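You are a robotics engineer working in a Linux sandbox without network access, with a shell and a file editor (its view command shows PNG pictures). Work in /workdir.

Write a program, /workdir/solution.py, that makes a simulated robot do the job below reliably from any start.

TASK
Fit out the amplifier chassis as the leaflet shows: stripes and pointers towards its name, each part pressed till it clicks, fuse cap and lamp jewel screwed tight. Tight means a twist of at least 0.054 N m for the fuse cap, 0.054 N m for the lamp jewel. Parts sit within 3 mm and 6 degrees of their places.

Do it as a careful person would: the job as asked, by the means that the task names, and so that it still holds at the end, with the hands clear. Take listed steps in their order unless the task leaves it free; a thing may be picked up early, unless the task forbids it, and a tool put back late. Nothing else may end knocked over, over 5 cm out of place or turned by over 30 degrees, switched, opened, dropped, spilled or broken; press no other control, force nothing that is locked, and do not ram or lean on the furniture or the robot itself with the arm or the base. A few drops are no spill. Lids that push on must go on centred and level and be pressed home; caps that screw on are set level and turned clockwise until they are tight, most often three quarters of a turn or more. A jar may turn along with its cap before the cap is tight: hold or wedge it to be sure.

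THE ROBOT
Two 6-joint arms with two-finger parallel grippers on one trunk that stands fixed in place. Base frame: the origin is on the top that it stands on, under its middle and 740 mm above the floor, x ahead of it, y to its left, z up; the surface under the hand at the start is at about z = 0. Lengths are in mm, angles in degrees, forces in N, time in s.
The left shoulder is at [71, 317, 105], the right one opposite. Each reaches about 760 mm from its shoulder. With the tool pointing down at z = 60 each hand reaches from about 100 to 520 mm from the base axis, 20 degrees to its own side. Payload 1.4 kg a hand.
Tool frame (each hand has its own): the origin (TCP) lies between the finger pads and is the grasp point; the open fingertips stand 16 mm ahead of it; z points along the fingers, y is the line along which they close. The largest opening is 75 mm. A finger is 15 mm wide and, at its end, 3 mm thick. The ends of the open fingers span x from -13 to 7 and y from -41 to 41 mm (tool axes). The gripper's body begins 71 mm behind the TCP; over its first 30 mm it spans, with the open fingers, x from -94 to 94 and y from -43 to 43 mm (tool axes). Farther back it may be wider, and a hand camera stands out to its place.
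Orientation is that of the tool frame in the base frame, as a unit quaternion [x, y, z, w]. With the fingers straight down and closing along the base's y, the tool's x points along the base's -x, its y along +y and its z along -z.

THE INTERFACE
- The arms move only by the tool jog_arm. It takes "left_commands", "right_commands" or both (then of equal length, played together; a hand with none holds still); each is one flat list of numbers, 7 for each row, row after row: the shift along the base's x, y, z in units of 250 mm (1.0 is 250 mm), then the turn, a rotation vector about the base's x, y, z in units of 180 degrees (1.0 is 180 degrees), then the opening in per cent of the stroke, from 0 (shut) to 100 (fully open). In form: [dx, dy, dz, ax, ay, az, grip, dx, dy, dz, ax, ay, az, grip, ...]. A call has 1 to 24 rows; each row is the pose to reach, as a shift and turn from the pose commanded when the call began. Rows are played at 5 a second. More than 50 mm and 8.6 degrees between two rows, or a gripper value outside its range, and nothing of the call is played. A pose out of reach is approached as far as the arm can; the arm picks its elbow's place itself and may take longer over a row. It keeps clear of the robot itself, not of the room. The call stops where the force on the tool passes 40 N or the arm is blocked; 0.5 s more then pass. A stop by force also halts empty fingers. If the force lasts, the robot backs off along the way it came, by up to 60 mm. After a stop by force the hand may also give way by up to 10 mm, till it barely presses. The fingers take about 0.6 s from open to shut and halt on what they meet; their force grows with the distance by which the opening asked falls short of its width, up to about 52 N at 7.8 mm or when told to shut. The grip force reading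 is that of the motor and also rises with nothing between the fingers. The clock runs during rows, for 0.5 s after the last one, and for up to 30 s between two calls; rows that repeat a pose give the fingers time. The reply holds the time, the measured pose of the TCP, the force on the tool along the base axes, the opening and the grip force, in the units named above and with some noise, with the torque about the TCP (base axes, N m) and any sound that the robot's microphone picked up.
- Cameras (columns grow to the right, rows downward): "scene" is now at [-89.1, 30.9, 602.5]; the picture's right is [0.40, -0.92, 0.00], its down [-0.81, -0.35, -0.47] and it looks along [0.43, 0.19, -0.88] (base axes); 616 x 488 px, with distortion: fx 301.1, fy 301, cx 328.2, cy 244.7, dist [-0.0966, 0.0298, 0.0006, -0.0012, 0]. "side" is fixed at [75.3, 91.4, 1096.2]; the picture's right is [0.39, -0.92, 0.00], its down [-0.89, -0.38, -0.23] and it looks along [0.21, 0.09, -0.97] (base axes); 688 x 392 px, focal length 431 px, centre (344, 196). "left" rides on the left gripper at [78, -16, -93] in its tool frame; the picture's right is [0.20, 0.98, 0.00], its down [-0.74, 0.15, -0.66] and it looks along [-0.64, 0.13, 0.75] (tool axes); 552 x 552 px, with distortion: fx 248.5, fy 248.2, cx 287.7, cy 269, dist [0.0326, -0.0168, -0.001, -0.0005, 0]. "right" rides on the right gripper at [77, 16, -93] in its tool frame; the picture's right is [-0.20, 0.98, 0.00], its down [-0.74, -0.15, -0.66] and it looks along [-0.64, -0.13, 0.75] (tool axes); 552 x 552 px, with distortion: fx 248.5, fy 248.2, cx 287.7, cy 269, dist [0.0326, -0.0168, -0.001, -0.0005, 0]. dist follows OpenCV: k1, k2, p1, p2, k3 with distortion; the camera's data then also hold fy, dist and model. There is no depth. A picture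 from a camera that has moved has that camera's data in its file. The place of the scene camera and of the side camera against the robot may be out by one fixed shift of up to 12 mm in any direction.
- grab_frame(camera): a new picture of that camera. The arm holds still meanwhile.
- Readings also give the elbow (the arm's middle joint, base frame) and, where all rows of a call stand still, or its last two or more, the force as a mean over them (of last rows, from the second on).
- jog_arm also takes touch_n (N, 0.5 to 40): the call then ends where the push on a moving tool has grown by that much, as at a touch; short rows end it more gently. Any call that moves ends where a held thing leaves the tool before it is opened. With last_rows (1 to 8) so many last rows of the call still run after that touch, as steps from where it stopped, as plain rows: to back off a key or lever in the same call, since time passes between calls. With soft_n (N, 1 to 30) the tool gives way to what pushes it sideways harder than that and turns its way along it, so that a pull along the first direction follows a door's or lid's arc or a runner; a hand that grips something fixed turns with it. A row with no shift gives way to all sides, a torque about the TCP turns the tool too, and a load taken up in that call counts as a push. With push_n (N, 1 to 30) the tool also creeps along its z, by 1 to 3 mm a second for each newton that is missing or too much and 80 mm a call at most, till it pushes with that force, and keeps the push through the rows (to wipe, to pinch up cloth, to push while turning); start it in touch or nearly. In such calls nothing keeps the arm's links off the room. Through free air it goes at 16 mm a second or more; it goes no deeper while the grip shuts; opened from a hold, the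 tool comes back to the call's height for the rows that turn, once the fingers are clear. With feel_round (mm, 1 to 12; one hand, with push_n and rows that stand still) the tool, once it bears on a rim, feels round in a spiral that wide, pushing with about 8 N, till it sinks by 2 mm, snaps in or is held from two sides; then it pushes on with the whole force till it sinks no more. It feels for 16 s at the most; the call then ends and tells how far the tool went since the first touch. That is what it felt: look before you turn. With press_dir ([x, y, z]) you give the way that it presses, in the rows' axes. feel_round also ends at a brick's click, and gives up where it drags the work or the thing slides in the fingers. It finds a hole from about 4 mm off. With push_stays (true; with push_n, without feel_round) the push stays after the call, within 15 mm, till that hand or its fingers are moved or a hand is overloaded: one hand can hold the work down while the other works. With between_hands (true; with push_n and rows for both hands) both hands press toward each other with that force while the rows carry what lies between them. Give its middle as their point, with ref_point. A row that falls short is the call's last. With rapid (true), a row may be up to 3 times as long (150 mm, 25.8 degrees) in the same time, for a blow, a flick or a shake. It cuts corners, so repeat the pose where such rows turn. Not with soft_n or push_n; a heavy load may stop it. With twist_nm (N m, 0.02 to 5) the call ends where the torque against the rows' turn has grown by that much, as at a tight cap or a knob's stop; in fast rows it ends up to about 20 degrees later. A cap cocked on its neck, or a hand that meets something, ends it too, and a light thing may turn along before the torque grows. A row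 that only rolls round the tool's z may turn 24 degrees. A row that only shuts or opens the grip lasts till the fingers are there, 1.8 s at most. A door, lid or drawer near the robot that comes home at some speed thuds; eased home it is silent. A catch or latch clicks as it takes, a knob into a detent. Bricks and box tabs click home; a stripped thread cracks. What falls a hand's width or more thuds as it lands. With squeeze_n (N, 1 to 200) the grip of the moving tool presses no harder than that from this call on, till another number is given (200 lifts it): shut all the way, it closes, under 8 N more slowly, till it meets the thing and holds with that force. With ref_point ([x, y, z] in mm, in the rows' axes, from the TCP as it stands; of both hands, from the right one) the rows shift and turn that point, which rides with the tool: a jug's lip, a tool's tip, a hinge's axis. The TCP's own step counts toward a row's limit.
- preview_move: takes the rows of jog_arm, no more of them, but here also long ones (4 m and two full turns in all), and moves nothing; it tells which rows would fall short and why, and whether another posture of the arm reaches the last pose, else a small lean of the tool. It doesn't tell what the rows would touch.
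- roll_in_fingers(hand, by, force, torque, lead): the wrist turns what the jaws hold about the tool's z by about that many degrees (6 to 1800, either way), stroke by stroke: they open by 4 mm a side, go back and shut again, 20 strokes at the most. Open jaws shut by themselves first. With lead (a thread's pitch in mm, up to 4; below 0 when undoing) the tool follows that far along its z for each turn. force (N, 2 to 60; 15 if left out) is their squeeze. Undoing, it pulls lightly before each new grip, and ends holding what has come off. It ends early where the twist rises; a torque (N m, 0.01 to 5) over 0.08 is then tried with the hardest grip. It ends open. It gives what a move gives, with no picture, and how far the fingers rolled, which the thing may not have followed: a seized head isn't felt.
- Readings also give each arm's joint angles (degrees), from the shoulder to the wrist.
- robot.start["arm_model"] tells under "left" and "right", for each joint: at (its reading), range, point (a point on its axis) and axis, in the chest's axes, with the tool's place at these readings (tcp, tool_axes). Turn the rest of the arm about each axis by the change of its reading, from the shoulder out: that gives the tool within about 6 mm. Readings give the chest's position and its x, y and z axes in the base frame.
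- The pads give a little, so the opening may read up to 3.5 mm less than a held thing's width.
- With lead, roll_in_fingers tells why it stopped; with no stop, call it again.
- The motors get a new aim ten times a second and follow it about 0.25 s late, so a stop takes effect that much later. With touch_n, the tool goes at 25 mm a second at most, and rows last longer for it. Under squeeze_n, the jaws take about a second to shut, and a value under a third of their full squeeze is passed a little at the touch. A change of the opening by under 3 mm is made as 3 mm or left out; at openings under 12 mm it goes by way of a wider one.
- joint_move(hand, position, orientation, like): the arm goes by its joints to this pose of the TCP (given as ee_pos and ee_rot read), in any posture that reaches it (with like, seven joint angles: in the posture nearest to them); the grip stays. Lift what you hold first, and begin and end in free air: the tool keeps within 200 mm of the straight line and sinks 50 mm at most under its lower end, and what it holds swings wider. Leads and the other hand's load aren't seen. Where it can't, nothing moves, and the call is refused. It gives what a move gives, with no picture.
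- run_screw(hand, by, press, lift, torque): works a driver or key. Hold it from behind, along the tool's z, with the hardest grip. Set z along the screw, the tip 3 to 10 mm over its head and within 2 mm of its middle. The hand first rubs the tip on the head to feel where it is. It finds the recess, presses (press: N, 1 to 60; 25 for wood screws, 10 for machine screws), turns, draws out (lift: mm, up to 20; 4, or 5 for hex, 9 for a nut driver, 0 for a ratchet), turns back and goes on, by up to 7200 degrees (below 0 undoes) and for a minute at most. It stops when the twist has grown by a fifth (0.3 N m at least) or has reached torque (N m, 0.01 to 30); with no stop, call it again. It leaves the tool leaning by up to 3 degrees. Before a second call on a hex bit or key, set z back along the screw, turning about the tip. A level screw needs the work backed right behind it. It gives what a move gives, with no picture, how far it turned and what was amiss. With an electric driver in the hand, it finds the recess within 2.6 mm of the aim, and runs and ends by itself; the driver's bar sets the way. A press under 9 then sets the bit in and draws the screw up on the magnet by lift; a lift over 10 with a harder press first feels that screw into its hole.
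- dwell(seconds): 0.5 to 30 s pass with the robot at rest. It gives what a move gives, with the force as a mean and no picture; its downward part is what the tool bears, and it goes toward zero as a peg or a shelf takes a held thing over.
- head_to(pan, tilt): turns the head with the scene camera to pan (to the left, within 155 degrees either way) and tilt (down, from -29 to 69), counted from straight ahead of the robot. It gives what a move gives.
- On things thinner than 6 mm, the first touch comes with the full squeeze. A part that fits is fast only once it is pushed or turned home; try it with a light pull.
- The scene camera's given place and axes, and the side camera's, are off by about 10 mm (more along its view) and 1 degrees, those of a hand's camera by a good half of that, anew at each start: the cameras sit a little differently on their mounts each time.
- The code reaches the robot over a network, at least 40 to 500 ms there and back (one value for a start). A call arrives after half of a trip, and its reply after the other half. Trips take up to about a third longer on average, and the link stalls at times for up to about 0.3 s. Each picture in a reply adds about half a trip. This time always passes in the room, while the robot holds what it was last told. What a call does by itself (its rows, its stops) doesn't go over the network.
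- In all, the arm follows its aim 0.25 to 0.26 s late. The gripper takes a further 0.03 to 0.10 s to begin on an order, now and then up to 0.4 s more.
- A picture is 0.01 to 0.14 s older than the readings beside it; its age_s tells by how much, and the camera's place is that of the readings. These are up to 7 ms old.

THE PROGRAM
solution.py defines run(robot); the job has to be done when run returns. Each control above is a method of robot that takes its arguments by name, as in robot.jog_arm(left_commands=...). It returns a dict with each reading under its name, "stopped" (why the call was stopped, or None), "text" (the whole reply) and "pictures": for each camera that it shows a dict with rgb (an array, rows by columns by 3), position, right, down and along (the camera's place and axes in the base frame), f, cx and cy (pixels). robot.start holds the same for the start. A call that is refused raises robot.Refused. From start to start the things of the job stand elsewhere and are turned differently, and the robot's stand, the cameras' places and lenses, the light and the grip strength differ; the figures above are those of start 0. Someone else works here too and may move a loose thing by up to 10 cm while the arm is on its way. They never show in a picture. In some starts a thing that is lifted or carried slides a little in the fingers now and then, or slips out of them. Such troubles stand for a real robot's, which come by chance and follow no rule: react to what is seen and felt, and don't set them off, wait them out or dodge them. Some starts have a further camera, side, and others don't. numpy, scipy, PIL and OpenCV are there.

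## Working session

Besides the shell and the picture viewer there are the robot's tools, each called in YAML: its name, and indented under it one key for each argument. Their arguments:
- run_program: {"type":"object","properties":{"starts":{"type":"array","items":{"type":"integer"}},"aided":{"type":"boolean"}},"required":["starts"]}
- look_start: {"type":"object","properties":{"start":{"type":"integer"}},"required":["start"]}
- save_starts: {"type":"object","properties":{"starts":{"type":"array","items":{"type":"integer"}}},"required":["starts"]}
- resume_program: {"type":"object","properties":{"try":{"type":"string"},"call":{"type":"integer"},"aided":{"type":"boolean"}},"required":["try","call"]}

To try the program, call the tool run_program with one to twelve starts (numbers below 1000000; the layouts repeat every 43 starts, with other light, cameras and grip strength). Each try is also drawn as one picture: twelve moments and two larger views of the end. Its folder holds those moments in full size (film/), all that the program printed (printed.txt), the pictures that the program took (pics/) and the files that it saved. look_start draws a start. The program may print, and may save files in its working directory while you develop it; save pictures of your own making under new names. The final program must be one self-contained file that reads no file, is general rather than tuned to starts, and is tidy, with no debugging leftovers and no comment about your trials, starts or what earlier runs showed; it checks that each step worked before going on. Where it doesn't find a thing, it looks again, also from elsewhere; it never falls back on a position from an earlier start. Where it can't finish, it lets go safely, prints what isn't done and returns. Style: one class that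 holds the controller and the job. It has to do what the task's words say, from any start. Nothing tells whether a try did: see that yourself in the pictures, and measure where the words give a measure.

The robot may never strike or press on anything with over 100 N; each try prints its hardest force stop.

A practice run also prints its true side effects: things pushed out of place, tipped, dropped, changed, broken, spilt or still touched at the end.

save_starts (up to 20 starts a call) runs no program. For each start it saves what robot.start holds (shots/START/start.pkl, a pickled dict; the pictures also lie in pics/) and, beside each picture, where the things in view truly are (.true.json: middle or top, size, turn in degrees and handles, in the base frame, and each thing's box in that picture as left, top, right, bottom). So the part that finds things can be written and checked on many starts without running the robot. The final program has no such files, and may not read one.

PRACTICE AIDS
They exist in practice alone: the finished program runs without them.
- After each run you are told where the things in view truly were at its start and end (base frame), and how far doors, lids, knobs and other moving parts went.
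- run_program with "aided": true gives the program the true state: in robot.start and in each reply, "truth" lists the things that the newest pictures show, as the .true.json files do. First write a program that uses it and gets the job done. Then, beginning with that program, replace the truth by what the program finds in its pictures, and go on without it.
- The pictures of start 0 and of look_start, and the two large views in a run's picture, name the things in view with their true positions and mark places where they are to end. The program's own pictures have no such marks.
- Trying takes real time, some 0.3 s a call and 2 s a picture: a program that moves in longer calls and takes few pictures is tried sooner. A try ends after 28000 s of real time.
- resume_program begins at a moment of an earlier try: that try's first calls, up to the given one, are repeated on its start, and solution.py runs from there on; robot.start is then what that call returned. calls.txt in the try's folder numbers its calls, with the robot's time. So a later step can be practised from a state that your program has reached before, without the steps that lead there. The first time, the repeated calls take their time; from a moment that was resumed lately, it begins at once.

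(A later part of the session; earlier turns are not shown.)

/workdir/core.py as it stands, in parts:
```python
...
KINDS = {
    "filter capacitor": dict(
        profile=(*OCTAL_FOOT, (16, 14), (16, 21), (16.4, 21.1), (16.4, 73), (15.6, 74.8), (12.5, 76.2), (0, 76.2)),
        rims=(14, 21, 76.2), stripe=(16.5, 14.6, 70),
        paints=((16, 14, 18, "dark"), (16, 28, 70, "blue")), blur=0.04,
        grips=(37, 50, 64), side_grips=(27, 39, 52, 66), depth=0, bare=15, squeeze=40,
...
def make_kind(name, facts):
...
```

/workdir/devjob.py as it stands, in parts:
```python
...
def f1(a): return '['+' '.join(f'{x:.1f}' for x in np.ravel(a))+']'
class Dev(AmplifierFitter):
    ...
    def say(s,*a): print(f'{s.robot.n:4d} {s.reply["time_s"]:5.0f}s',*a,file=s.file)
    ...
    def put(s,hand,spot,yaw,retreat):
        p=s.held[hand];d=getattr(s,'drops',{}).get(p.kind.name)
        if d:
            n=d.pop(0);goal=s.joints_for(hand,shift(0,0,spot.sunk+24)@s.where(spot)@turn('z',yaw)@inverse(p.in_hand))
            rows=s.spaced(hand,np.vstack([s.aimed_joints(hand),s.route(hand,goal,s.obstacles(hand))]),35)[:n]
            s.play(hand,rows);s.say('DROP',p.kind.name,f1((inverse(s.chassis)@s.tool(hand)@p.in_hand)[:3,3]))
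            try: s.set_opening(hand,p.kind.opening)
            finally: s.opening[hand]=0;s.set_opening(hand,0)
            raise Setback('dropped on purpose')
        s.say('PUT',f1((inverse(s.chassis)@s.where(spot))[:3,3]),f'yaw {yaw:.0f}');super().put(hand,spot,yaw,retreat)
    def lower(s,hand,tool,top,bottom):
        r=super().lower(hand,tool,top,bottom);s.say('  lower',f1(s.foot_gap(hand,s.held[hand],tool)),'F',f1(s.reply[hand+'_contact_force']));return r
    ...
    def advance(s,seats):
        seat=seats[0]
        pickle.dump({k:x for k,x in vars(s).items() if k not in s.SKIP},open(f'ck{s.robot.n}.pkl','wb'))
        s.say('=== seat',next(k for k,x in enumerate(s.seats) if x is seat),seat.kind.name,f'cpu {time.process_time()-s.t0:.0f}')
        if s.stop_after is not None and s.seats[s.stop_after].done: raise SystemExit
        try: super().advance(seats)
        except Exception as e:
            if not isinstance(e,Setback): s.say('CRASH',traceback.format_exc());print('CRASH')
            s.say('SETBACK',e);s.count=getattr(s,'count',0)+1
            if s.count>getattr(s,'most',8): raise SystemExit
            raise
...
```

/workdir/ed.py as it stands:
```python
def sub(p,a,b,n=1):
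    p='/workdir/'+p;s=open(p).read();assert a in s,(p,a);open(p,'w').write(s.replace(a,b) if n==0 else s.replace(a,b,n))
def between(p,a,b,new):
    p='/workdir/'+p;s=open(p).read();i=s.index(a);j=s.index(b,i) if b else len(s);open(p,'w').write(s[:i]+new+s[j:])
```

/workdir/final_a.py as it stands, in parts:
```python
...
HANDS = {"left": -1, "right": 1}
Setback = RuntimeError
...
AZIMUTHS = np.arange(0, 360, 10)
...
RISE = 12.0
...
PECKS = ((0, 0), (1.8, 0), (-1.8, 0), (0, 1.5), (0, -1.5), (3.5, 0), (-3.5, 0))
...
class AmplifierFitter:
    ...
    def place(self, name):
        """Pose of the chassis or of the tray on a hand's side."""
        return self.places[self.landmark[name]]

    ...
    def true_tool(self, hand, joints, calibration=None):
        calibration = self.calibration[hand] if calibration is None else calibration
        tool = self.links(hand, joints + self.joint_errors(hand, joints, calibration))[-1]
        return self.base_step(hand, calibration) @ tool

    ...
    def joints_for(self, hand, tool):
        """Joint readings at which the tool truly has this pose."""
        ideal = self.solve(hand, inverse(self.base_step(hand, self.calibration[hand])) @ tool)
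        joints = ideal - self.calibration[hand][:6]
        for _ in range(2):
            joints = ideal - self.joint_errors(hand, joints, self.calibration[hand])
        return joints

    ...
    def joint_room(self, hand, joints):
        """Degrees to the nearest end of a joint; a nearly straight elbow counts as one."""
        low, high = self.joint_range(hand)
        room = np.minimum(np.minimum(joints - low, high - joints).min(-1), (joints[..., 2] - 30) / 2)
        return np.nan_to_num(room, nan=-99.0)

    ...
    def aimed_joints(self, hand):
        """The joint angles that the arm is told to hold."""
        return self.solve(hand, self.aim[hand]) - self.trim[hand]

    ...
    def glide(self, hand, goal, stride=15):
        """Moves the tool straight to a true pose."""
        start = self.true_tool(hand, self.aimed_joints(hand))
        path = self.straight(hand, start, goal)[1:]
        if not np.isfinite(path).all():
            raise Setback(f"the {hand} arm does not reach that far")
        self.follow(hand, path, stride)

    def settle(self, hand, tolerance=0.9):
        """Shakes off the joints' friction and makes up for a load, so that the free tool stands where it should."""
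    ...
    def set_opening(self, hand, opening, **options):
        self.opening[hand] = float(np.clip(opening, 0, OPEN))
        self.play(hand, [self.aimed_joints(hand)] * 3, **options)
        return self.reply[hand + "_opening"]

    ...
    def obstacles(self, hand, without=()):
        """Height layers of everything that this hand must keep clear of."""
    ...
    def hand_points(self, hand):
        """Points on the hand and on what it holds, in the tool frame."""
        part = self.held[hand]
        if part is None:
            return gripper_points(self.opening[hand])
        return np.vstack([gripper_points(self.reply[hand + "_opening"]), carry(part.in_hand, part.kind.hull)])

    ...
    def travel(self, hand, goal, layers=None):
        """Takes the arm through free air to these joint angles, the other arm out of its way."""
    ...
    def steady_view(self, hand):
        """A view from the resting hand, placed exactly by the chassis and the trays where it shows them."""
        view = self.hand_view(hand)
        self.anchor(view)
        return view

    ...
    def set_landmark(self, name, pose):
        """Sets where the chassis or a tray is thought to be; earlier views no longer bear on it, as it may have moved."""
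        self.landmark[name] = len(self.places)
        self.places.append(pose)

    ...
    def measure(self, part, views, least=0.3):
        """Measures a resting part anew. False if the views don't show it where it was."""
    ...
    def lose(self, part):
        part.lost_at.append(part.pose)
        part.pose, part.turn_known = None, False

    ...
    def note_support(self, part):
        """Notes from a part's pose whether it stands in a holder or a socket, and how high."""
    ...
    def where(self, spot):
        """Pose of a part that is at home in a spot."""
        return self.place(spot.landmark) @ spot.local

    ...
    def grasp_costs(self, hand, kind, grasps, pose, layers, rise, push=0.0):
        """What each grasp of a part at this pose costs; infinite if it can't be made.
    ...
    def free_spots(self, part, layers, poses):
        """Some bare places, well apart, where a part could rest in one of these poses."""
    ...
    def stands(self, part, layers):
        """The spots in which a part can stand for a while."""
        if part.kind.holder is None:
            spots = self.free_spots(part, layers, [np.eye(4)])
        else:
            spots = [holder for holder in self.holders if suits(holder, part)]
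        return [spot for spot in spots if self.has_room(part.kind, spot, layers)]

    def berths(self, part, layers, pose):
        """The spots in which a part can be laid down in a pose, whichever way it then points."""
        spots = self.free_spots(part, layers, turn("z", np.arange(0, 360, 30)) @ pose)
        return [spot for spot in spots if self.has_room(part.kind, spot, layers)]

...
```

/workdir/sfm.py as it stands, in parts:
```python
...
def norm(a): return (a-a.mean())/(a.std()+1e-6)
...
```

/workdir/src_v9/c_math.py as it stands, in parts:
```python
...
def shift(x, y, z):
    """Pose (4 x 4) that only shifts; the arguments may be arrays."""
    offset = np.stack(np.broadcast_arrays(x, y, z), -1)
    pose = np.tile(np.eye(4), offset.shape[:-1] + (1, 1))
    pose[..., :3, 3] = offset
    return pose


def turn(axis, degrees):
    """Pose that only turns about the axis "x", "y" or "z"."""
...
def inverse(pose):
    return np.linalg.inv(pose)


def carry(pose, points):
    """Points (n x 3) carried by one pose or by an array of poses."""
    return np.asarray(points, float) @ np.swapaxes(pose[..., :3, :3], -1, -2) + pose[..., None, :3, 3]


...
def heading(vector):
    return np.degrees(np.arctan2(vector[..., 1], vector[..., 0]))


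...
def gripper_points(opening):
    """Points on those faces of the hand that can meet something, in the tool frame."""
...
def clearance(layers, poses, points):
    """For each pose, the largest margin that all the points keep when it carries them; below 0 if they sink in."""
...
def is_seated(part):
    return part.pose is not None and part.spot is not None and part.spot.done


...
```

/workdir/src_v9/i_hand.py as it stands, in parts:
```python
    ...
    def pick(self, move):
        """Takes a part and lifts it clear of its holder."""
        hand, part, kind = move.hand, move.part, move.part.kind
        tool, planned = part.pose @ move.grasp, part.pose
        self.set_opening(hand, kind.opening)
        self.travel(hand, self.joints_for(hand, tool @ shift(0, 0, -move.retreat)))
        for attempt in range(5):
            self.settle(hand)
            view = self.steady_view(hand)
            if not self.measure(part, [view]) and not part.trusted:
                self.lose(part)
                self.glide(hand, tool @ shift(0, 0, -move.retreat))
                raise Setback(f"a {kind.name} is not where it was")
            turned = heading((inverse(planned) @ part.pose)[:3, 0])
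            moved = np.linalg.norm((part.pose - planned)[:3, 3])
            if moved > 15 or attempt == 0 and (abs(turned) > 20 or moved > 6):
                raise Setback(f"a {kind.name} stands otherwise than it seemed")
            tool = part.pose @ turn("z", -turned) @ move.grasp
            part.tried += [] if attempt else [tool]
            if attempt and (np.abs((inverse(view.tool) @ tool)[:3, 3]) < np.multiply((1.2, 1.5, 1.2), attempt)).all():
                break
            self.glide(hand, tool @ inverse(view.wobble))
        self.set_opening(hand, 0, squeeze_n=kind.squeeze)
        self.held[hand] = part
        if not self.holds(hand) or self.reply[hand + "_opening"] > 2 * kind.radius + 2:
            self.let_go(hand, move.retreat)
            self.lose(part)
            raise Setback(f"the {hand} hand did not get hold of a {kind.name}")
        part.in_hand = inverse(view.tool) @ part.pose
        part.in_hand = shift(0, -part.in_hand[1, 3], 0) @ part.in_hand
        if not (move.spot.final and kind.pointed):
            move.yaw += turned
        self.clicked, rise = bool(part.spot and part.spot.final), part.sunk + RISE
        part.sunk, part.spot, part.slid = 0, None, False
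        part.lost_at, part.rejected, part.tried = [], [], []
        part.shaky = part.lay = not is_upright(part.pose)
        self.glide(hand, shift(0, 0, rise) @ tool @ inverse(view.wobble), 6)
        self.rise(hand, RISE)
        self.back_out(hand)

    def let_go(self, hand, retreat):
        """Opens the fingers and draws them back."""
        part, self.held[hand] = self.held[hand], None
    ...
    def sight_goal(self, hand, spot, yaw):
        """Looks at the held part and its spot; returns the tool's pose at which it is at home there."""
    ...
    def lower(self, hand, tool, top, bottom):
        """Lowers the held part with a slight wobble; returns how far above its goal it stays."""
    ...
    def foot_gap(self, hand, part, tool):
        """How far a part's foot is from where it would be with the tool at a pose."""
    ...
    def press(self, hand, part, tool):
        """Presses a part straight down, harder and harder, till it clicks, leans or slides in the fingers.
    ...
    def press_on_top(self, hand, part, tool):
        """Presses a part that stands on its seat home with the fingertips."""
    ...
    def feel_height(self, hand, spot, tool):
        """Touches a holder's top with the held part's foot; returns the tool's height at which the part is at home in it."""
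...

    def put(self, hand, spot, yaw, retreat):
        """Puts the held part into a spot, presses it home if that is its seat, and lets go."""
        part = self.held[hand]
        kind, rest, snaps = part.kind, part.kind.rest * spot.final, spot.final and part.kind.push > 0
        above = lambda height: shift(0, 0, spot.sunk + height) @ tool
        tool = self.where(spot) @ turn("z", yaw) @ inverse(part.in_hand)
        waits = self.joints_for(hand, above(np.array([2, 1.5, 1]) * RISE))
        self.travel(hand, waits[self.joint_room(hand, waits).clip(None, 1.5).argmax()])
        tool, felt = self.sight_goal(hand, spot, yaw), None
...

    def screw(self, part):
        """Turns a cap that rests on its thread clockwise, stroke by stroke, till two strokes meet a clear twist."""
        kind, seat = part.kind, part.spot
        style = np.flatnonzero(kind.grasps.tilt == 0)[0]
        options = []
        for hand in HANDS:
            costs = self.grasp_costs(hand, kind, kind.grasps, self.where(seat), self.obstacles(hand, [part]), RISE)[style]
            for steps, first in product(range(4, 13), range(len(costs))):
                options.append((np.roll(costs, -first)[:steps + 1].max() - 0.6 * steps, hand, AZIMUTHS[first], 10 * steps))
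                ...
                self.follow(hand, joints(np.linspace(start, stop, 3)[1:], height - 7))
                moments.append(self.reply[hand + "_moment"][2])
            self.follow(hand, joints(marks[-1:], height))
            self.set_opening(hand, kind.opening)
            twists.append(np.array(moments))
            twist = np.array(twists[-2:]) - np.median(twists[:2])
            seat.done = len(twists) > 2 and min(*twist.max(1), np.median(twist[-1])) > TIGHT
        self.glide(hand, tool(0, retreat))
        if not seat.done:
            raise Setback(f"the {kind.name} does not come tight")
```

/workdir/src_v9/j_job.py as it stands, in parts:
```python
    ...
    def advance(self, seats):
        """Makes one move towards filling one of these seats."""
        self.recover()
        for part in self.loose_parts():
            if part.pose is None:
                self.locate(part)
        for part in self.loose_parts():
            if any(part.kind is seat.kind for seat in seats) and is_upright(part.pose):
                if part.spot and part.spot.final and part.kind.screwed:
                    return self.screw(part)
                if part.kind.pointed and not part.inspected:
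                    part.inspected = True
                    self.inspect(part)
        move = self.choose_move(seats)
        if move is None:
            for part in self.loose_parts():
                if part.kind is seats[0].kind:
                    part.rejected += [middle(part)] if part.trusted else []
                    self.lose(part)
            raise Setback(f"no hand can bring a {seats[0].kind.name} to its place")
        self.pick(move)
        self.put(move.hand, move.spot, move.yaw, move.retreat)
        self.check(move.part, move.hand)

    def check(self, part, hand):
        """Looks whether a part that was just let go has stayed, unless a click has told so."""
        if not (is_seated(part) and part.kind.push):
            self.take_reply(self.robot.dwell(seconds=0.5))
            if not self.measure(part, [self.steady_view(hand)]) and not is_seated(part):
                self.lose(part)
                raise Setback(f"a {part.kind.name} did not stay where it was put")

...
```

View /workdir/runs/065_start1016/film.png

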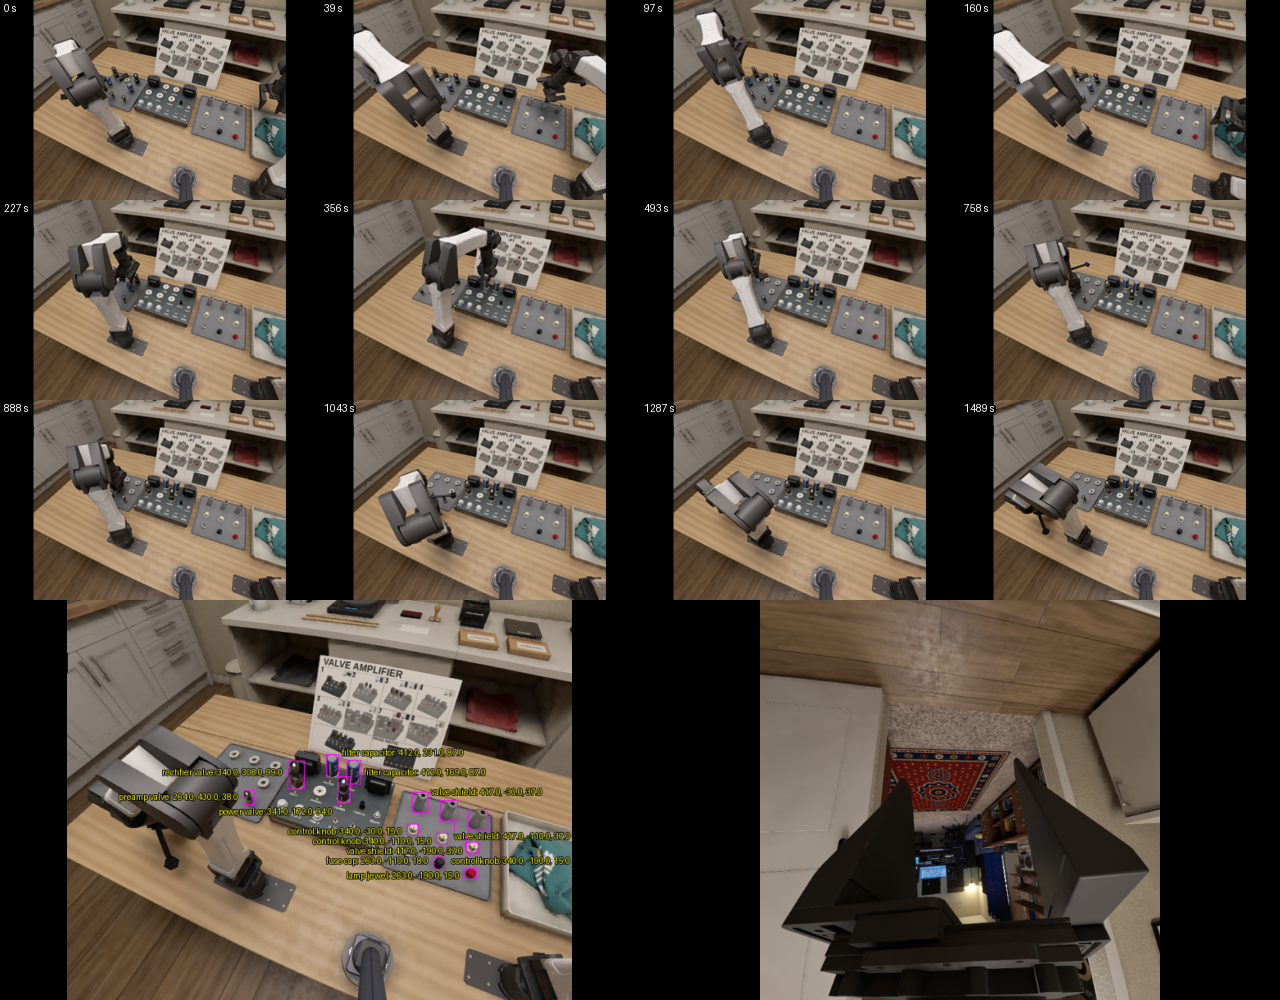

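```bash
cd /workdir; cat ed.py full.sh res.sh; grep -n "def is_seated" -A3 src/c_math.py; grep -n "def make_kind" -A48 src/c_math.py; grep -h stroke runs/059_start12*/log.txt | awk '{print $NF}' | sort -n | awk '{a[NR]=$1} END{print a[1],a[int(NR/20)],a[int(NR/2)],a[int(NR*0.95)],a[NR]}'
```

```text
def sub(p,a,b,n=1):
    p='/workdir/'+p;s=open(p).read();assert a in s,(p,a);open(p,'w').write(s.replace(a,b) if n==0 else s.replace(a,b,n))
def between(p,a,b,new):
    p='/workdir/'+p;s=open(p).read();i=s.index(a);j=s.index(b,i) if b else len(s);open(p,'w').write(s[:i]+new+s[j:])
#!/bin/bash
cat > /workdir/solution.py <<F
import sys; sys.path.insert(0,'/workdir')
from devjob import *
def run(robot):
    A=Dev(robot)
    ${1:-pass}
    A.go(A.work)
F
#!/bin/bash
# res.sh run call [start] [python statements]
cat > /workdir/solution.py <<F
import sys; sys.path.insert(0,'/workdir')
from devjob import *
def run(robot):
    A=restored($((10#$1)),$2,robot,${3:-None});A.count=0
    ${4:-pass}
    A.go(A.fit_out)
F
462:def is_seated(part):
463-    return part.pose is not None and part.spot is not None and part.spot.done
464-
465-
431:def make_kind(name, facts):
432-    kind = make_shape(facts["profile"], facts["rims"])
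433-    vars(kind).update({"pointer": False, "clarity": 1.0, "faint": False, "mouth": 0, **facts}, name=name)
434-    kind.pointed = kind.pointer or kind.stripe is not None
435-    kind.core = kind.hull * 0.65 + [0, 0, 0.175 * kind.height]
436-    kind.dabs, kind.lying_dabs = paint_dabs(kind, kind.paints), paint_dabs(kind, facts.get("lying_paints", kind.paints))
437-    styles = list(product(range(-90, 91, 10), kind.grips, [kind.depth], [kind.bare]))
438-    kind.grasps = ways_to_hold(kind, styles)
439-    styles += product([*range(-130, -40, 10), *range(50, 131, 10)], kind.side_grips, np.add(SIDE_DEPTHS, max(10 - kind.radius, 0)), [-99])
440-    kind.side_grasps = ways_to_hold(kind, styles)
441-    radii, heights = np.transpose(kind.profile)
442-    kind.width = 2 * np.interp(kind.grips + kind.side_grips, heights, radii).min()
443-    kind.opening = 2 * kind.radius + FINGER_GAP
444-    kind.hand = np.vstack([gripper_points(kind.opening), finger_points(kind.width)])
445-    tilts = turn("y", np.arange(86, 101)) @ shift(0, 0, -kind.height / 2)
446-    lowest = carry(tilts, kind.cloud)[..., 2].min(1)
447-    kind.lying = shift(0, 0, -lowest.max()) @ tilts[lowest.argmax()]
448-    kind.screwed = kind.rest > 0 and not kind.push
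449-    return kind
450-
451-
452-def make_spot(landmark, local, sunk=0.0, fixture=None, kind=None):
453-    """A place for a part: its pose there and how deep it sits; a spot for one kind is that kind's seat."""
454-    return SimpleNamespace(landmark=landmark, local=local, sunk=sunk, fixture=fixture, kind=kind,
455-                           final=kind is not None, done=False)
456-
457-
458-def suits(spot, part):
459-    return spot.kind is part.kind if spot.final else spot.fixture.name == part.kind.holder
460-
461-
462-def is_seated(part):
463-    return part.pose is not None and part.spot is not None and part.spot.done
464-
465-
466-def middle(part):
467-    return carry(part.pose, [(0, 0, part.kind.height / 2)])[0]
468-
469-
470-def overlap(part, other):
471-    """Whether a part sticks deep in another."""
472-    return inside_body(other.kind.profile, carry(inverse(other.pose) @ part.pose, part.kind.core)).mean() > 0.15
473-
474-
475-def level(kind, pose):
476-    """A level frame in the middle of a part with this pose; its x points the way that the part leans."""
477-    return shift(*carry(pose, [(0, 0, kind.height / 2)])[0]) @ turn("z", heading(pose[:3, 2]))
478-
479-
20.7 20.7 21.1 33.1 34.6
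```

```bash
cd /workdir; grep -h stroke runs/05[39]_start1*/log.txt | awk '{printf "%.1f\n", $NF}' | sort -n | uniq -c | awk '{printf "%s:%s ",$2,$1}'; echo; python3 -c "
from core import *
for n in ('fuse cap','lamp jewel'): k=make_kind(n,KINDS[n]);print(n,k.width,k.radius,k.opening)"; grep -h -B3 -A12 "stroke \[\]" runs/059_start122/log.txt | cut -c1-170 | head -50
```

```text
20.7:14 20.8:21 20.9:63 21.0:10 21.1:48 21.2:24 21.3:12 21.4:70 21.5:8 21.6:17 21.8:1 32.9:2 33.0:3 33.1:2 33.3:1 33.5:1 33.7:1 33.8:2 33.9:1 34.0:2 34.1:1 34.2:1 34.3:1 34.4:1 34.5:1 34.6:4 
fuse cap 22.2 11.1 34.2
lamp jewel 21.2 10.6 33.2
 522  1198s   lower [-0.7 -1.5 2.8] F [-0.1 -0.5 3.6]
 527  1204s   measure True 0.52 0.45 fuse cap at [-3.9 -82.8 15.0] yaw 30.0 tilt 0.0 | err [0.1 0.2 0.5] true yaw 30 tilt 0 foot 15  marks 4 wob [-0.6 0.5 0.1 0.0 -0.1 0.
 527  1204s === seat 12 lamp jewel cpu 88
 527  1204s    stroke [] z [-2.4 -80.7 65.7] open 34.6
 532  1217s   measure True 0.42 0.53 fuse cap at [-4.1 -82.8 15.0] yaw 30.0 tilt 0.0 | err [-0.1 0.2 0.5] true yaw 30 tilt 0 foot 15  marks 6 wob [-0.0 0.0 -0.1 0.0 -0.1 
 540  1234s    stroke [2.0 4.0 1.0] z [-2.9 -81.9 34.7] open 21.2
 548  1251s    stroke [3.0 7.0 -1.0] z [-2.8 -82.0 34.1] open 20.9
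 556  1269s    stroke [2.0 4.0 6.0] z [-3.0 -81.9 33.6] open 20.9
 564  1287s    stroke [3.0 0.0 1.0] z [-2.8 -81.9 33.4] open 20.9
 572  1304s    stroke [3.0 0.0 1.0] z [-2.7 -81.7 33.8] open 20.9
 580  1322s    stroke [1.0 2.0 0.0] z [-3.1 -81.7 32.8] open 20.9
 588  1340s    stroke [2.0 0.0 3.0] z [-2.6 -81.8 32.8] open 20.9
 596  1358s    stroke [8.0 5.0 5.0] z [-3.1 -82.2 33.5] open 20.9
 605  1380s    stroke [3.0 3.0 2.0] z [-2.8 -81.5 31.9] open 20.9
 613  1398s    stroke [1.0 5.0 7.0] z [-2.6 -81.6 32.0] open 20.9
 621  1416s    stroke [25.0 28.0 16.0] z [-3.3 -82.2 31.6] open 21.4
--
 653  1492s   lower [-1.1 -1.2 3.0] F [-1.0 -0.9 3.4]
 658  1498s   measure True 0.76 0.65 lamp jewel at [-16.0 -128.1 4.0] yaw -180.0 tilt 0.0  marks 3 wob [0.6 -0.1 0.0 0.0 0.1 -0.0]
 658  1498s === seat 12 lamp jewel cpu 91
 658  1498s    stroke [] z [-19.5 -130.0 51.6] open 32.9
 663  1511s   measure True 0.77 0.66 lamp jewel at [-15.9 -127.9 4.1] yaw -180.0 tilt 0.0  marks 8 wob [-0.1 0.1 0.1 0.0 -0.0 0.1]
 672  1530s    stroke [1.0 5.0 6.0 4.0] z [-17.3 -126.9 22.6] open 21.4
 681  1550s    stroke [5.0 4.0 3.0 7.0] z [-17.2 -127.3 22.6] open 20.9
 690  1571s    stroke [2.0 2.0 4.0 -3.0] z [-17.0 -127.1 21.7] open 21.4
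 699  1592s    stroke [6.0 5.0 0.0 2.0] z [-17.0 -127.1 21.1] open 21.0
 708  1612s    stroke [3.0 1.0 3.0 5.0] z [-17.1 -127.1 20.4] open 21.6
 717  1632s    stroke [1.0 4.0 -2.0 -1.0] z [-17.0 -127.1 20.9] open 20.9
 726  1652s    stroke [1.0 1.0 2.0 0.0] z [-16.6 -127.1 20.4] open 21.4
 735  1673s    stroke [2.0 2.0 1.0 9.0] z [-17.2 -127.0 20.0] open 20.9
 744  1693s    stroke [28.0 21.0 25.0 20.0] z [-17.1 -127.5 20.2] open 20.8
 753  1714s    stroke [25.0 19.0 34.0 18.0] z [-17.0 -127.5 20.4] open 20.8
 755  1717s === seat 14 control knob cpu 92
```

```bash
cd /workdir; cat > e1.py <<'E'
from ed import *
between('src/i_hand.py','    def put(self, hand, spot, yaw, retreat):','    def screw(self, part):','''    def insert(self, hand, spot, yaw, tool):
        """Brings the held part into a holder or seat, if need be trying round about, and presses it home there.

        Returns the tool's pose at which the part is at home, and how far above that it has stayed."""
        part, felt = self.held[hand], None
        kind, rest, snaps = part.kind, part.kind.rest * spot.final, spot.final and part.kind.push > 0
        above = lambda height: shift(0, 0, spot.sunk + height) @ tool
        for offset in np.array(PECKS, float):
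            self.check_grip(hand, tool)
            if felt is None and not spot.final and (part.lay or part.slid):
                felt = tool[2, 3] = self.feel_height(hand, spot, tool)
            self.glide(hand, above(4), 6)
            tool = self.sight_goal(hand, spot, yaw)
            if felt is not None:
                tool[2, 3], offset = felt, 2 * offset
            tool = shift(*turn("z", heading(tool[:3, 1]) - 90)[:3, :2] @ offset) @ tool
            self.glide(hand, above(3), 6)
            self.clicked = False
            height = self.lower(hand, tool, spot.sunk + 3, rest - 5)
            depth = spot.sunk - rest
            if height - rest < (max(4.5, depth / 3) if snaps else min(4, depth / 2)):
                if snaps and height - rest > 4.5:
                    tool = shift(0, 0, height - rest) @ tool
                if not snaps or self.press(hand, part, tool) or kind.holder is None:
                    return tool, height
            askew = spot.final and np.linalg.norm(self.foot_gap(hand, part, tool)[:2]) > 5
            self.glide(hand, above(6), 6)
            if askew:
                raise Setback(f"a {kind.name} is pushed aside at its place")
        raise Setback(f"a {kind.name} does not go into its place")

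    def check_grip(self, hand, tool):
        """Makes sure that the hand has room at a pose although its part has slid."""
        part = self.held[hand]
        if part.slid and clearance(self.obstacles(hand), tool, gripper_points(self.reply[hand + "_opening"])) < -1.5:
            raise Setback(f"a {part.kind.name} sits too badly in the fingers")

    def put(self, hand, spot, yaw, retreat):
        """Puts the held part into a spot or onto a bare place, and lets go."""
        part = self.held[hand]
        snaps = spot.final and part.kind.push > 0
        tool = self.where(spot) @ turn("z", yaw) @ inverse(part.in_hand)
        waits = self.joints_for(hand, shift(0, 0, spot.sunk + np.array([2, 1.5, 1]) * RISE) @ tool)
        self.travel(hand, waits[self.joint_room(hand, waits).clip(None, 1.5).argmax()])
        tool = self.sight_goal(hand, spot, yaw)
        if spot.sunk:
            tool, height = self.insert(hand, spot, yaw, tool)
        else:
            self.check_grip(hand, tool)
            self.glide(hand, shift(0, 0, RISE) @ tool, 6)
            self.settle(hand)
            height = self.lower(hand, tool, RISE, -5 if part.lay else -2)
        part.pose = self.where(spot) @ turn("z", yaw)
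        if not snaps:
            self.glide(hand, shift(0, 0, height - 1) @ tool)
        if spot.landmark in HANDS:
            self.set_landmark(spot.landmark, self.place(spot.landmark))
        self.note_support(part)
        self.let_go(hand, retreat)
        spot.done = self.clicked if snaps else spot.final and not part.kind.screwed
        if snaps and not spot.done:
            self.press_on_top(hand, part, tool)

    def set_aside(self, hand):
        """Stands or lays the held part wherever the hand can put it down; the oftener that fails, the more simply."""
        part, layers = self.held[hand], self.obstacles(hand)
        part.pose, part.slid, part.turn_known = self.tool(hand) @ part.in_hand, True, False
        part.snags += 1
        grasps = SimpleNamespace(tool=turn("z", AZIMUTHS)[None] @ inverse(part.in_hand), cost=np.zeros(1), retreat=np.full(1, 35))
        as_held = part.pose - shift(*part.pose[:2, 3], carry(part.pose, part.kind.cloud)[:, 2].min()) + np.eye(4)
        for pose in (None, part.kind.lying, as_held)[max(part.snags - 2, 0):]:
            spots = self.stands(part, layers) if pose is None else self.berths(part, layers, pose)
            costs = np.array([self.grasp_costs(hand, part.kind, grasps, self.where(spot), layers, spot.sunk + RISE)[0] for spot in spots])
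            if np.isfinite(costs).any():
                best, azimuth = np.unravel_index((costs + self.rng.uniform(0, 3, costs.shape)).argmin(), costs.shape)
                self.put(hand, spots[best], AZIMUTHS[azimuth], grasps.retreat[0])
                return self.check(part, hand)
        self.give_up(hand, layers)

    def give_up(self, hand, layers):
        """Lets go of a part however it sits in the fingers, as low as they get: over a bare place, or else where they are."""
        part, points = self.held[hand], self.hand_points(hand)
        places = np.array([self.where(spot) for spot in self.free_spots(part, layers, [turn("y", 180)])])
        if len(places) and part.snags < 7:
            tools = (places[:, None] @ turn("z", AZIMUTHS) @ shift(0, 0, points[:, 2].max() * -1 - 2 * RISE)).reshape(-1, 4, 4)
            stations = shift(0, 0, [0, -1.5 * RISE]) @ tools[:, None]
            joints = self.joints_for(hand, stations)
            room = clearance(layers, stations, points).sum(1) + 5 * self.joint_room(hand, joints).min(1).clip(None, 5)
            self.travel(hand, joints[(room + self.rng.uniform(0, 4, len(room))).argmax(), 0], layers)
        tool = self.true_tool(hand, self.aimed_joints(hand))
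        try:
            for height in range(0, -200, -10):
                if self.lower(hand, tool, height, height - 10) > height - 5:
                    break
        finally:
            part.pose = self.tool(hand) @ part.in_hand
            self.lose(part)
            self.let_go(hand, 35)

''')
sub('src/i_hand.py','points[:, 2].max() * -1 - 2 * RISE','-points[:, 2].max() - 2 * RISE')
sub('src/i_hand.py','part.sunk, part.spot, part.slid = 0, None, False','part.sunk, part.spot, part.slid, part.snags = 0, None, False, 0')
sub('src/i_hand.py','''        self.settle(hand)
        view = self.steady_view(hand)
        if not self.measure(part, [view]):
            self.lose(part)
            raise Setback(f"the {kind.name} is not on its thread")
''','''        self.settle(hand)
        view = self.steady_view(hand)
''')
sub('src/i_hand.py','''            self.set_opening(hand, 0, squeeze_n=kind.squeeze)
            moments = []
''','''            if self.set_opening(hand, 0, squeeze_n=kind.squeeze) < kind.width - 4.5:
                self.set_opening(hand, kind.opening)
                self.lose(part)
                break
            moments = []
''')
sub('src/i_hand.py','''        if not seat.done:
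            raise Setback(f"the {kind.name} does not come tight")''','''        if not seat.done:
            raise Setback(f"the {kind.name} " + ("is not on its thread" if part.pose is None else "does not come tight"))''')
sub('src/j_job.py','''        """Looks whether a part that was just let go has stayed, unless a click has told so."""
        if not (is_seated(part) and part.kind.push):
''','''        """Looks whether a part that was just let go has stayed, unless a click has told so or the fingers will."""
        if not (is_seated(part) and part.kind.push or is_on_thread(part)):
''')
sub('src/j_job.py','if part.spot and part.spot.final and part.kind.screwed:','if is_on_thread(part):')
sub('src/c_math.py','''def middle(part):''','''def is_on_thread(part):
    return part.kind.screwed and part.spot is not None and part.spot.final


def middle(part):''')
E
python3 e1.py; python3 build.py; grep -n "def shift" -A10 src/c_math.py; grep -n "def clearance" -A14 src/c_math.py
```

```text
5:def shift(x, y, z):
6-    """Pose (4 x 4) that only shifts; the arguments may be arrays."""
7-    offset = np.stack(np.broadcast_arrays(x, y, z), -1)
8-    pose = np.tile(np.eye(4), offset.shape[:-1] + (1, 1))
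9-    pose[..., :3, 3] = offset
10-    return pose
11-
12-
13-def turn(axis, degrees):
14-    """Pose that only turns about the axis "x", "y" or "z"."""
15-    angle = np.radians(degrees)
367:def clearance(layers, poses, points):
368-    """For each pose, the largest margin that all the points keep when it carries them; below 0 if they sink in."""
369-    shape, poses = poses.shape[:-2], poses.reshape(-1, 4, 4).astype(np.float32)
370-    result = np.empty(len(poses))
371-    for first in range(0, len(poses), 1000):
372-        chunk = poses[first:first + 1000]
373-        placed = np.asarray(points, np.float32) @ np.swapaxes(chunk[:, :3, :3], 1, 2) + chunk[:, None, :3, 3]
374-        cells, heights = map_cells(placed), placed[..., 2]
375-        found = np.minimum((heights - layers[0][cells]).min(1), 0)
376-        clear = np.flatnonzero(found >= 0)
377-        for margin, layer in zip(MARGINS[1:], layers[1:]):
378-            clear = clear[(heights[clear] >= layer[cells[clear]]).all(1)]
379-            found[clear] = margin
380-        result[first:first + 1000] = found
381-    return np.nan_to_num(result, nan=-99.0).reshape(shape)
```

```bash
cd /workdir; cat > e2.py <<'E'
from ed import *
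sub('src/i_hand.py','''            self.glide(hand, shift(0, 0, RISE) @ tool, 6)
            self.settle(hand)
            height =''','''            self.glide(hand, shift(0, 0, RISE) @ tool, 6)
            height =''')
sub('devjob.py','''        if d:
            n=d.pop(0)''','''        if getattr(s,'fails',{}).get(p.kind.name):
            s.fails[p.kind.name]-=1;raise Setback('failed on purpose')
        if d:
            n=d.pop(0)''')
sub('devjob.py','''    def lower(s,hand''','''    def give_up(s,hand,layers):
        s.say('GIVE UP',s.held[hand].kind.name);super().give_up(hand,layers);s.say('  gave up at',f1((inverse(s.chassis)@s.tool(hand))[:3,3]))
    def lower(s,hand''')
E
python3 e2.py; python3 build.py; grep "=== seat" runs/059_start122/log.txt | awk '{printf "%s:%s ",$1,$5}'; ./res.sh 059 $(grep "=== seat 12" runs/059_start122/log.txt | head -1 | awk '{print $1}') 122 "A.most=20;A.fails={'fuse cap':5,'control knob':5};A.stop_after=14"; cat solution.py
```

```text
51:0 85:1 111:1 155:1 188:2 229:3 253:3 278:5 316:6 344:7 372:8 401:9 433:10 471:11 500:12 527:12 631:12 658:12 755:14 785:15 817:16 843:16 import sys; sys.path.insert(0,'/workdir')
from devjob import *
def run(robot):
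    A=restored(59,500,robot,122);A.count=0
    A.most=20;A.fails={'fuse cap':5,'control knob':5};A.stop_after=14
    A.go(A.fit_out)
```

resume_program:
  try: "059_start122"
  call: 500
  aided: true

```text
start 122: the program ran to its end; ended at 1986 s after 358 calls; force stops 0; side effects: none; picture: runs/066_start122/film.png
truly, at the start (base frame, mm): filter capacitor middle [340.0, 674.0, 21.0], turned 102.0 degrees; filter capacitor middle [340.0, 480.0, 44.0], turned -80.0 degrees; rectifier valve middle [417.0, 640.0, 56.0], turned -83.0 degrees; power valve middle [417.0, 560.0, 51.0], turned -97.0 degrees; power valve middle [417.0, 480.0, 51.0], turned -95.0 degrees; preamp valve middle [263.0, 640.0, 38.0], turned -81.0 degrees; preamp valve middle [263.0, 560.0, 38.0], turned -102.0 degrees; preamp valve middle [263.0, 480.0, 38.0], turned -82.0 degrees; valve shield middle [417.0, 20.0, 37.0], turned -83.0 degrees; valve shield middle [417.0, -60.0, 37.0], turned -91.0 degrees; valve shield middle [417.0, -140.0, 37.0], turned -95.0 degrees; control knob middle [340.0, 20.0, 15.0], turned -95.0 degrees; control knob middle [340.0, -60.0, 15.0], turned -96.0 degrees; control knob middle [340.0, -140.0, 15.0], turned -91.0 degrees; fuse cap middle [263.0, -60.0, 18.0], turned -90.0 degrees; lamp jewel middle [263.0, -140.0, 15.0], turned -90.0 degrees
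truly, at the end (base frame, mm): filter capacitor middle [412.0, 281.0, 87.0], turned -90.0 degrees; filter capacitor middle [411.0, 219.0, 87.0], turned -90.0 degrees; rectifier valve middle [340.0, 358.0, 99.0], turned -91.0 degrees; power valve middle [340.0, 290.0, 94.0], turned -90.0 degrees; power valve middle [340.0, 222.0, 94.0], turned -90.0 degrees; preamp valve middle [270.0, 372.0, 81.0], turned -89.0 degrees; preamp valve middle [270.0, 320.0, 81.0], turned -89.0 degrees; preamp valve middle [270.0, 268.0, 81.0], turned -92.0 degrees; valve shield middle [270.0, 372.0, 80.0], turned -53.0 degrees; valve shield middle [270.0, 320.0, 80.0], turned -100.0 degrees; valve shield middle [270.0, 268.0, 80.0], turned 75.0 degrees; control knob middle [300.0, -89.0, 15.0], turned 178.0 degrees; control knob middle [270.0, 218.0, 60.0], turned -89.0 degrees; control knob middle [340.0, -140.0, 15.0], turned -91.0 degrees; fuse cap middle [336.0, 167.0, 75.0], turned 139.0 degrees; lamp jewel middle [324.0, 122.0, 61.0], turned 111.0 degrees
failed on purpose
failed on purpose
failed on purpose
failed on purpose
failed on purpose
failed on purpose
failed on purpose
failed on purpose
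failed on purpose
failed on purpose
done 15
```

```bash
cd /workdir; cat lg.sh; W=150 ./lg.sh '066_start122$' | grep -v -e stroke -e gap | head -70
```

```text
#!/bin/bash
d=$(ls -d /workdir/runs/* | grep "runs/${1:-}" | tail -1); sed 's/ wob .*//; s/preamp valve/pre/; s/valve shield/shield/; s/control knob/knob/; s/filter capacitor/cap/; s/rectifier valve/rect/; s/power valve/power/; s/glass fuse/fuse/; s/lamp jewel/jewel/; s/measure/m/; s/  */ /g; s/ tilt 0.[01] / /;s/true yaw/T/; s/-0\.0/0/g; s/\.0\b//g' $d/log.txt | cut -c1-${W:-200}
 500 1150s === seat 12 jewel cpu 0
 500 1150s plan jewel [-77.7 -390.3 -44.5] left cost 10.5 tilt 10 az 40 h 18 yaw 180 final 0.1s
 500 1150s plan fuse cap [-77.7 -310.5 -44] left cost 8.6 tilt 0 az -160 h 19 yaw 30 final 0.1s
 500 1150s PICK left fuse cap at [-77.7 -310.5 -44] yaw 0 tilt 0
 505 1163s m True 0.74 0.51 fuse cap at [-77.8 -310.5 -45] yaw 0 | err [-0.8 -0.5 -0.5] T 0 tilt 0 foot -45 marks 0
 508 1169s m True 0.75 0.46 fuse cap at [-78 -310.4 -44.9] yaw 0 | err [-1 -0.4 -0.4] T 0 tilt 0 foot -45 marks 0
 511 1174s opening 21.5
 511 1174s SETBACK failed on purpose
 511 1174s === seat 12 jewel cpu 1
 511 1174s SETBACK failed on purpose
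 511 1174s === seat 12 jewel cpu 1
 511 1174s SETBACK failed on purpose
 511 1174s === seat 12 jewel cpu 2
 511 1174s SETBACK failed on purpose
 511 1174s === seat 12 jewel cpu 2
 511 1174s SETBACK failed on purpose
 511 1174s === seat 12 jewel cpu 3
 511 1174s GIVE UP fuse cap
 514 1188s lower [-0.6 0.7 -9.7] F [-1.1 0.1 -1]
 515 1191s lower [-0.3 0.1 -19.9] F [0.4 -1.4 1.5]
 516 1194s lower [-0.1 -0.3 -24.4] F [-1.2 0.1 0.4]
 518 1197s gave up at [39.4 -290.1 0.3]
 518 1197s LOCATE fuse cap [41.3 -288.6 -45.4]
 529 1224s match fuse cap at [38.5 -289.3 -45] yaw -149.8 | err [-1.5 0.7 -0.5] T -150 tilt 0 foot -45
 537 1239s match fuse cap at [39.6 -290.2 -44.6] yaw 0.4 | err [-0.4 -0.2 -0.1] T -150 tilt 0 foot -45
 537 1239s m True 0.86 0.61 fuse cap at [39.6 -290.2 -44.6] yaw 0.4 | err [-0.4 -0.2 -0.1] T -150 tilt 0 foot -45 marks 0
 537 1239s plan jewel [-79.1 -391.5 -44.5] left cost 12.2 tilt 10 az 40 h 18 yaw 200 final 0.1s
 537 1239s plan fuse cap [39.6 -290.2 -44.6] left cost 12.3 tilt 20 az 60 h 19 yaw 160 final 0.1s
 537 1239s PICK left jewel at [-79.1 -391.5 -44.5] yaw -0.2 | err [-2.2 -1.5 0.5] T 0 tilt 0 foot -45
 544 1261s m True 0.77 0.57 jewel at [-77.1 -390 -44.9] yaw -0.2 | err [-0.1 0 0.1] T 0 tilt 0 foot -45 marks 0
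 548 1274s settle [-0.3 0.9 1.2] [0 -0.7 1.2] [0.6 -0.5 1] q [57 48 61.6 67.9 79.5 97.6]
 549 1274s m True 0.76 0.52 jewel at [-77.2 -390.1 -44.9] yaw -0.2 marks 0
 552 1280s opening 20.9
 552 1280s PUT [-16 -128 1] yaw 200
 557 1297s settle [-0.4 0 -1.7] [0.5 -0.4 -1.3] [0.1 1.4 0.2] q [46.5 13.7 95.1 73.6 99.4 -72.5]
 558 1297s held jewel at [-15.3 -126.6 41] yaw -159.8 sup 0.58 0.53 apart 0.3 marks 4
 561 1303s held jewel at [-16.1 -127.2 20.6] yaw -159.8 tilt 0.2 sup 0.56 0.51 apart 0.1 marks 4
 563 1311s lower [0.4 -1 2.8] F [0.9 0.2 3]
 566 1316s === seat 12 jewel cpu 14
 654 1519s === seat 13 fuse cap cpu 15
 654 1519s plan fuse cap [39.5 -290.6 -44.6] left cost 9.3 tilt 10 az -160 h 19 yaw 20 final 0.2s
 654 1519s PICK left fuse cap at [39.5 -290.6 -44.6] yaw 0.4 | err [-0.5 -0.6 -0.1] T -150 tilt 0 foot -45
 658 1528s m True 0.77 0.65 fuse cap at [38.8 -290.9 -45] yaw 0.4 | err [-1.2 -0.9 -0.5] T -150 tilt 0 foot -45 marks 0
 661 1534s m True 0.75 0.39 fuse cap at [38.7 -290.7 -44.9] yaw 0.4 | err [-1.3 -0.7 -0.4] T -150 tilt 0 foot -45 marks 0
 664 1540s opening 21.4
 664 1540s PUT [-4 -83 12] yaw 20
 668 1550s held fuse cap at [-3.2 -82.9 44.6] yaw 20 tilt 0.3 | err [-1.2 -0.9 0.1] T -131 tilt 0 foot 44 sup 0.33 0.25 apart 2.1 marks 4
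 671 1556s held fuse cap at [-2.8 -81.5 24.5] yaw 20.1 | err [-0.8 -0.5 0] T -130 tilt 0 foot 24 sup 0.30 0.27 apart 2.1 marks 4
 673 1562s lower [1.1 0.8 7.9] F [-0.7 -0.7 5.9]
 677 1569s held fuse cap at [-3.5 -82.2 23.7] yaw 20 tilt 0.2 | err [-0.5 -0.2 0.2] T -131 tilt 0 foot 23 sup 0.32 0.28 apart 2.1 marks 4
 679 1575s lower [0.8 0.7 2.6] F [-0.4 -1.5 4.8]
 682 1580s === seat 13 fuse cap cpu 18
 789 1811s === seat 14 knob cpu 20
 789 1811s plan knob [-1.8 -231.9 -44.4] left cost 5.8 tilt 0 az -80 h 23 yaw 0 final 0.1s
 789 1811s plan knob [-2 -312.1 -44.3] left cost 7.1 tilt 0 az -100 h 23 yaw 0 final 0.1s
 789 1811s plan knob [-2.5 -392 -44.1] right cost 16.9 tilt 0 az 10 h 23 yaw 300 via [-70 -310 -45] 0.3s
 789 1811s PICK left knob at [-1.8 -231.9 -44.4] yaw -2.7 | err [-1.8 -1.9 0.6] T -5 tilt 0 foot -45
 793 1821s m True 0.73 0.65 knob at [-0.3 -230.4 -45] yaw -5.6 | err [-0.3 -0.4 0] T -5 tilt 0 foot -45 known marks 0
 797 1833s settle [-1.8 0.2 -1.4] [-0.9 -0.1 0.8] [-0.2 -0.6 0.5] q [48.9 37.2 77 64.7 89.7 -33]
 798 1833s m True 0.62 0.57 knob at [-0.3 -230.5 -45] yaw -5.7 | err [-0.3 -0.5 0] T -5 tilt 0 foot -45 known marks 0
 801 1839s opening 19.6
 801 1839s SETBACK failed on purpose
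 801 1839s === seat 14 knob cpu 22
 801 1839s SETBACK failed on purpose
 801 1839s === seat 14 knob cpu 22
 801 1839s SETBACK failed on purpose
 801 1839s === seat 14 knob cpu 22
 801 1839s SETBACK failed on purpose
 801 1839s === seat 14 knob cpu 23
 801 1839s SETBACK failed on purpose
```

```bash
cd /workdir; nproc; for d in runs/065_* runs/059_* runs/053_*; do echo $d $(ls -l --time-style=+%H:%M:%S $d/solution.py $d/printed.txt $d/pics/$(ls $d/pics | sort -n | tail -1) $d/film.png| awk '{print $6}'); done
```

```text
2
runs/065_start1000 00:00:00 00:00:00 16:08:36 15:51:14
runs/065_start1004 00:00:00 00:00:00 16:08:48 15:51:01
runs/065_start1008 00:00:00 00:00:00 16:08:27 15:51:02
runs/065_start1012 00:00:00 00:00:00 16:09:56 15:51:14
runs/065_start1016 00:00:00 00:00:00 16:03:20 15:51:02
runs/065_start1020 00:00:00 00:00:00 16:08:43 15:51:01
runs/059_start122 00:00:00 00:00:00 15:01:35 14:39:05
runs/059_start123 00:00:00 00:00:00 14:59:48 14:39:04
runs/059_start124 00:00:00 00:00:00 14:58:15 14:39:17
runs/059_start125 00:00:00 00:00:00 15:00:08 14:39:04
runs/059_start126 00:00:00 00:00:00 15:00:06 14:39:17
runs/059_start127 00:00:00 00:00:00 15:03:19 14:39:04
runs/053_start117 00:00:00 00:00:00 13:59:23 13:41:00
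runs/053_start118 00:00:00 00:00:00 14:03:20 13:40:47
runs/053_start119 00:00:00 00:00:00 14:00:31 13:40:48
runs/053_start120 00:00:00 00:00:00 14:06:12 13:41:01
runs/053_start121 00:00:00 00:00:00 14:02:19 13:40:47
runs/053_start128 00:00:00 00:00:00 14:18:57 13:40:48
```

```bash
cd /workdir; ./full.sh "A.most=14"; cat solution.py
```

```text
import sys; sys.path.insert(0,'/workdir')
from devjob import *
def run(robot):
    A=Dev(robot)
    A.most=14
    A.go(A.work)
```

run_program:
  starts: [1000,1016,1085,1086,1090,1091,1093,1095,1102,1103,1107,1109]
  aided: true

```text
start 1000: the simulator could not run this start; take another

start 1016: the simulator could not run this start; take another

start 1085: the simulator could not run this start; take another

start 1086: the simulator could not run this start; take another

start 1090: the simulator could not run this start; take another

start 1091: the simulator could not run this start; take another

start 1093: the simulator could not run this start; take another

start 1095: the simulator could not run this start; take another

start 1102: the simulator could not run this start; take another

start 1103: the simulator could not run this start; take another

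start 1107: the simulator could not run this start; take another

start 1109: the simulator could not run this start; take another
```

```bash
cd /workdir; ls -d runs/06[6-9]* ; for d in runs/067_*; do echo $d $(ls $d | wc -l) $(tail -1 $d/log.txt 2>/dev/null| cut -c1-100); done; free -m; df -h /workdir /tmp; ps aux --sort=-%mem | head -5 | cut -c1-150
```

```text
runs/066_start122
runs/067_start1000
runs/067_start1016
runs/067_start1085
runs/067_start1086
runs/067_start1090
runs/067_start1091
runs/067_start1093
runs/067_start1095
runs/067_start1102
runs/067_start1103
runs/067_start1107
runs/067_start1109
runs/067_start1000 4 43 83s measure True 0.81 0.64 filter capacitor at [-0.1 229.9 -42.8] yaw 30.1 tilt 0.2 | err
runs/067_start1016 4 43 106s match power valve at [43.0 368.7 -27.7] yaw 157.0 tilt 91.1 head -22 | err [-1.3 1.0 0
runs/067_start1085 4 44 108s match power valve at [79.1 325.5 -30.0] yaw 87.7 tilt 73.3 head 87 | err [-0.0 -1.4 -0
runs/067_start1086 4 43 88s match filter capacitor at [-41.5 428.7 -28.7] yaw -4.0 tilt 89.9 head 0 | err [-2.5 1.
runs/067_start1090 4 40 83s match rectifier valve at [-40.6 539.7 -34.9] yaw 37.9 tilt 85.3 head 38 | err [-1.1 0.
runs/067_start1091 4 44 94s match power valve at [48.2 490.4 -33.8] yaw 5.1 tilt 90.8 head -175 | err [2.4 0.4 -0.
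runs/067_start1093 4 44 98s match rectifier valve at [107.3 508.6 -34.8] yaw 134.2 tilt 85.6 head 134 | err [0.2 0
runs/067_start1095 4 40 90s match filter capacitor at [11.1 429.4 -43.9] yaw -0.1 tilt 0.1 | err [0.0 0.3 1.1] tru
runs/067_start1102 4 43 96s LOCATE power valve [76.0 310.4 -43.0]
runs/067_start1103 4 42 96s match power valve at [132.9 339.8 -27.4] yaw -3.0 tilt 91.1 head 176 | err [2.0 1.1 0.
runs/067_start1107 4 41 76s LOCATE filter capacitor [-0.3 390.1 -43.0]
runs/067_start1109 4 43 97s match filter capacitor at [72.2 429.3 -27.9] yaw -174.7 tilt 89.9 head -176 | err [1.3
               total        used        free      shared  buff/cache   available
Mem:            3984         389        3278          13         560        3595
Swap:              0           0           0
Filesystem      Size  Used Avail Use% Mounted on
/dev/vda        252G   24G   58G  29% /
/dev/vda        252G   24G   58G  29% /
USER       PID %CPU %MEM    VSZ   RSS TTY      STAT START   TIME COMMAND
root         1  0.5  0.3  67400 15412 ?        S<Ll Dec25   5:28 /process_api --firecracker-init --addr 0.0.0.0:2024 --max-ws-buffer-size 32768 --bloc
agent    22408  0.0  0.1   7112  4232 ?        R    17:07   0:00 ps aux --sort=-%mem
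agent      445  0.0  0.0   6188  3440 ?        Ss   Dec25   0:01 bash /dev/fd/3
```

```bash
cd /workdir; python3 - <<'E'
from ed import *
sub('devjob.py',"""seat.kind.name,f'cpu {time.process_time()-s.t0:.0f}')""","""seat.kind.name,f'cpu {time.process_time()-s.t0:.0f}','MB',__import__('resource').getrusage(0).ru_maxrss>>10)""")
E
rm -rf runs/067_*/pics
```

```text
(no output)
```

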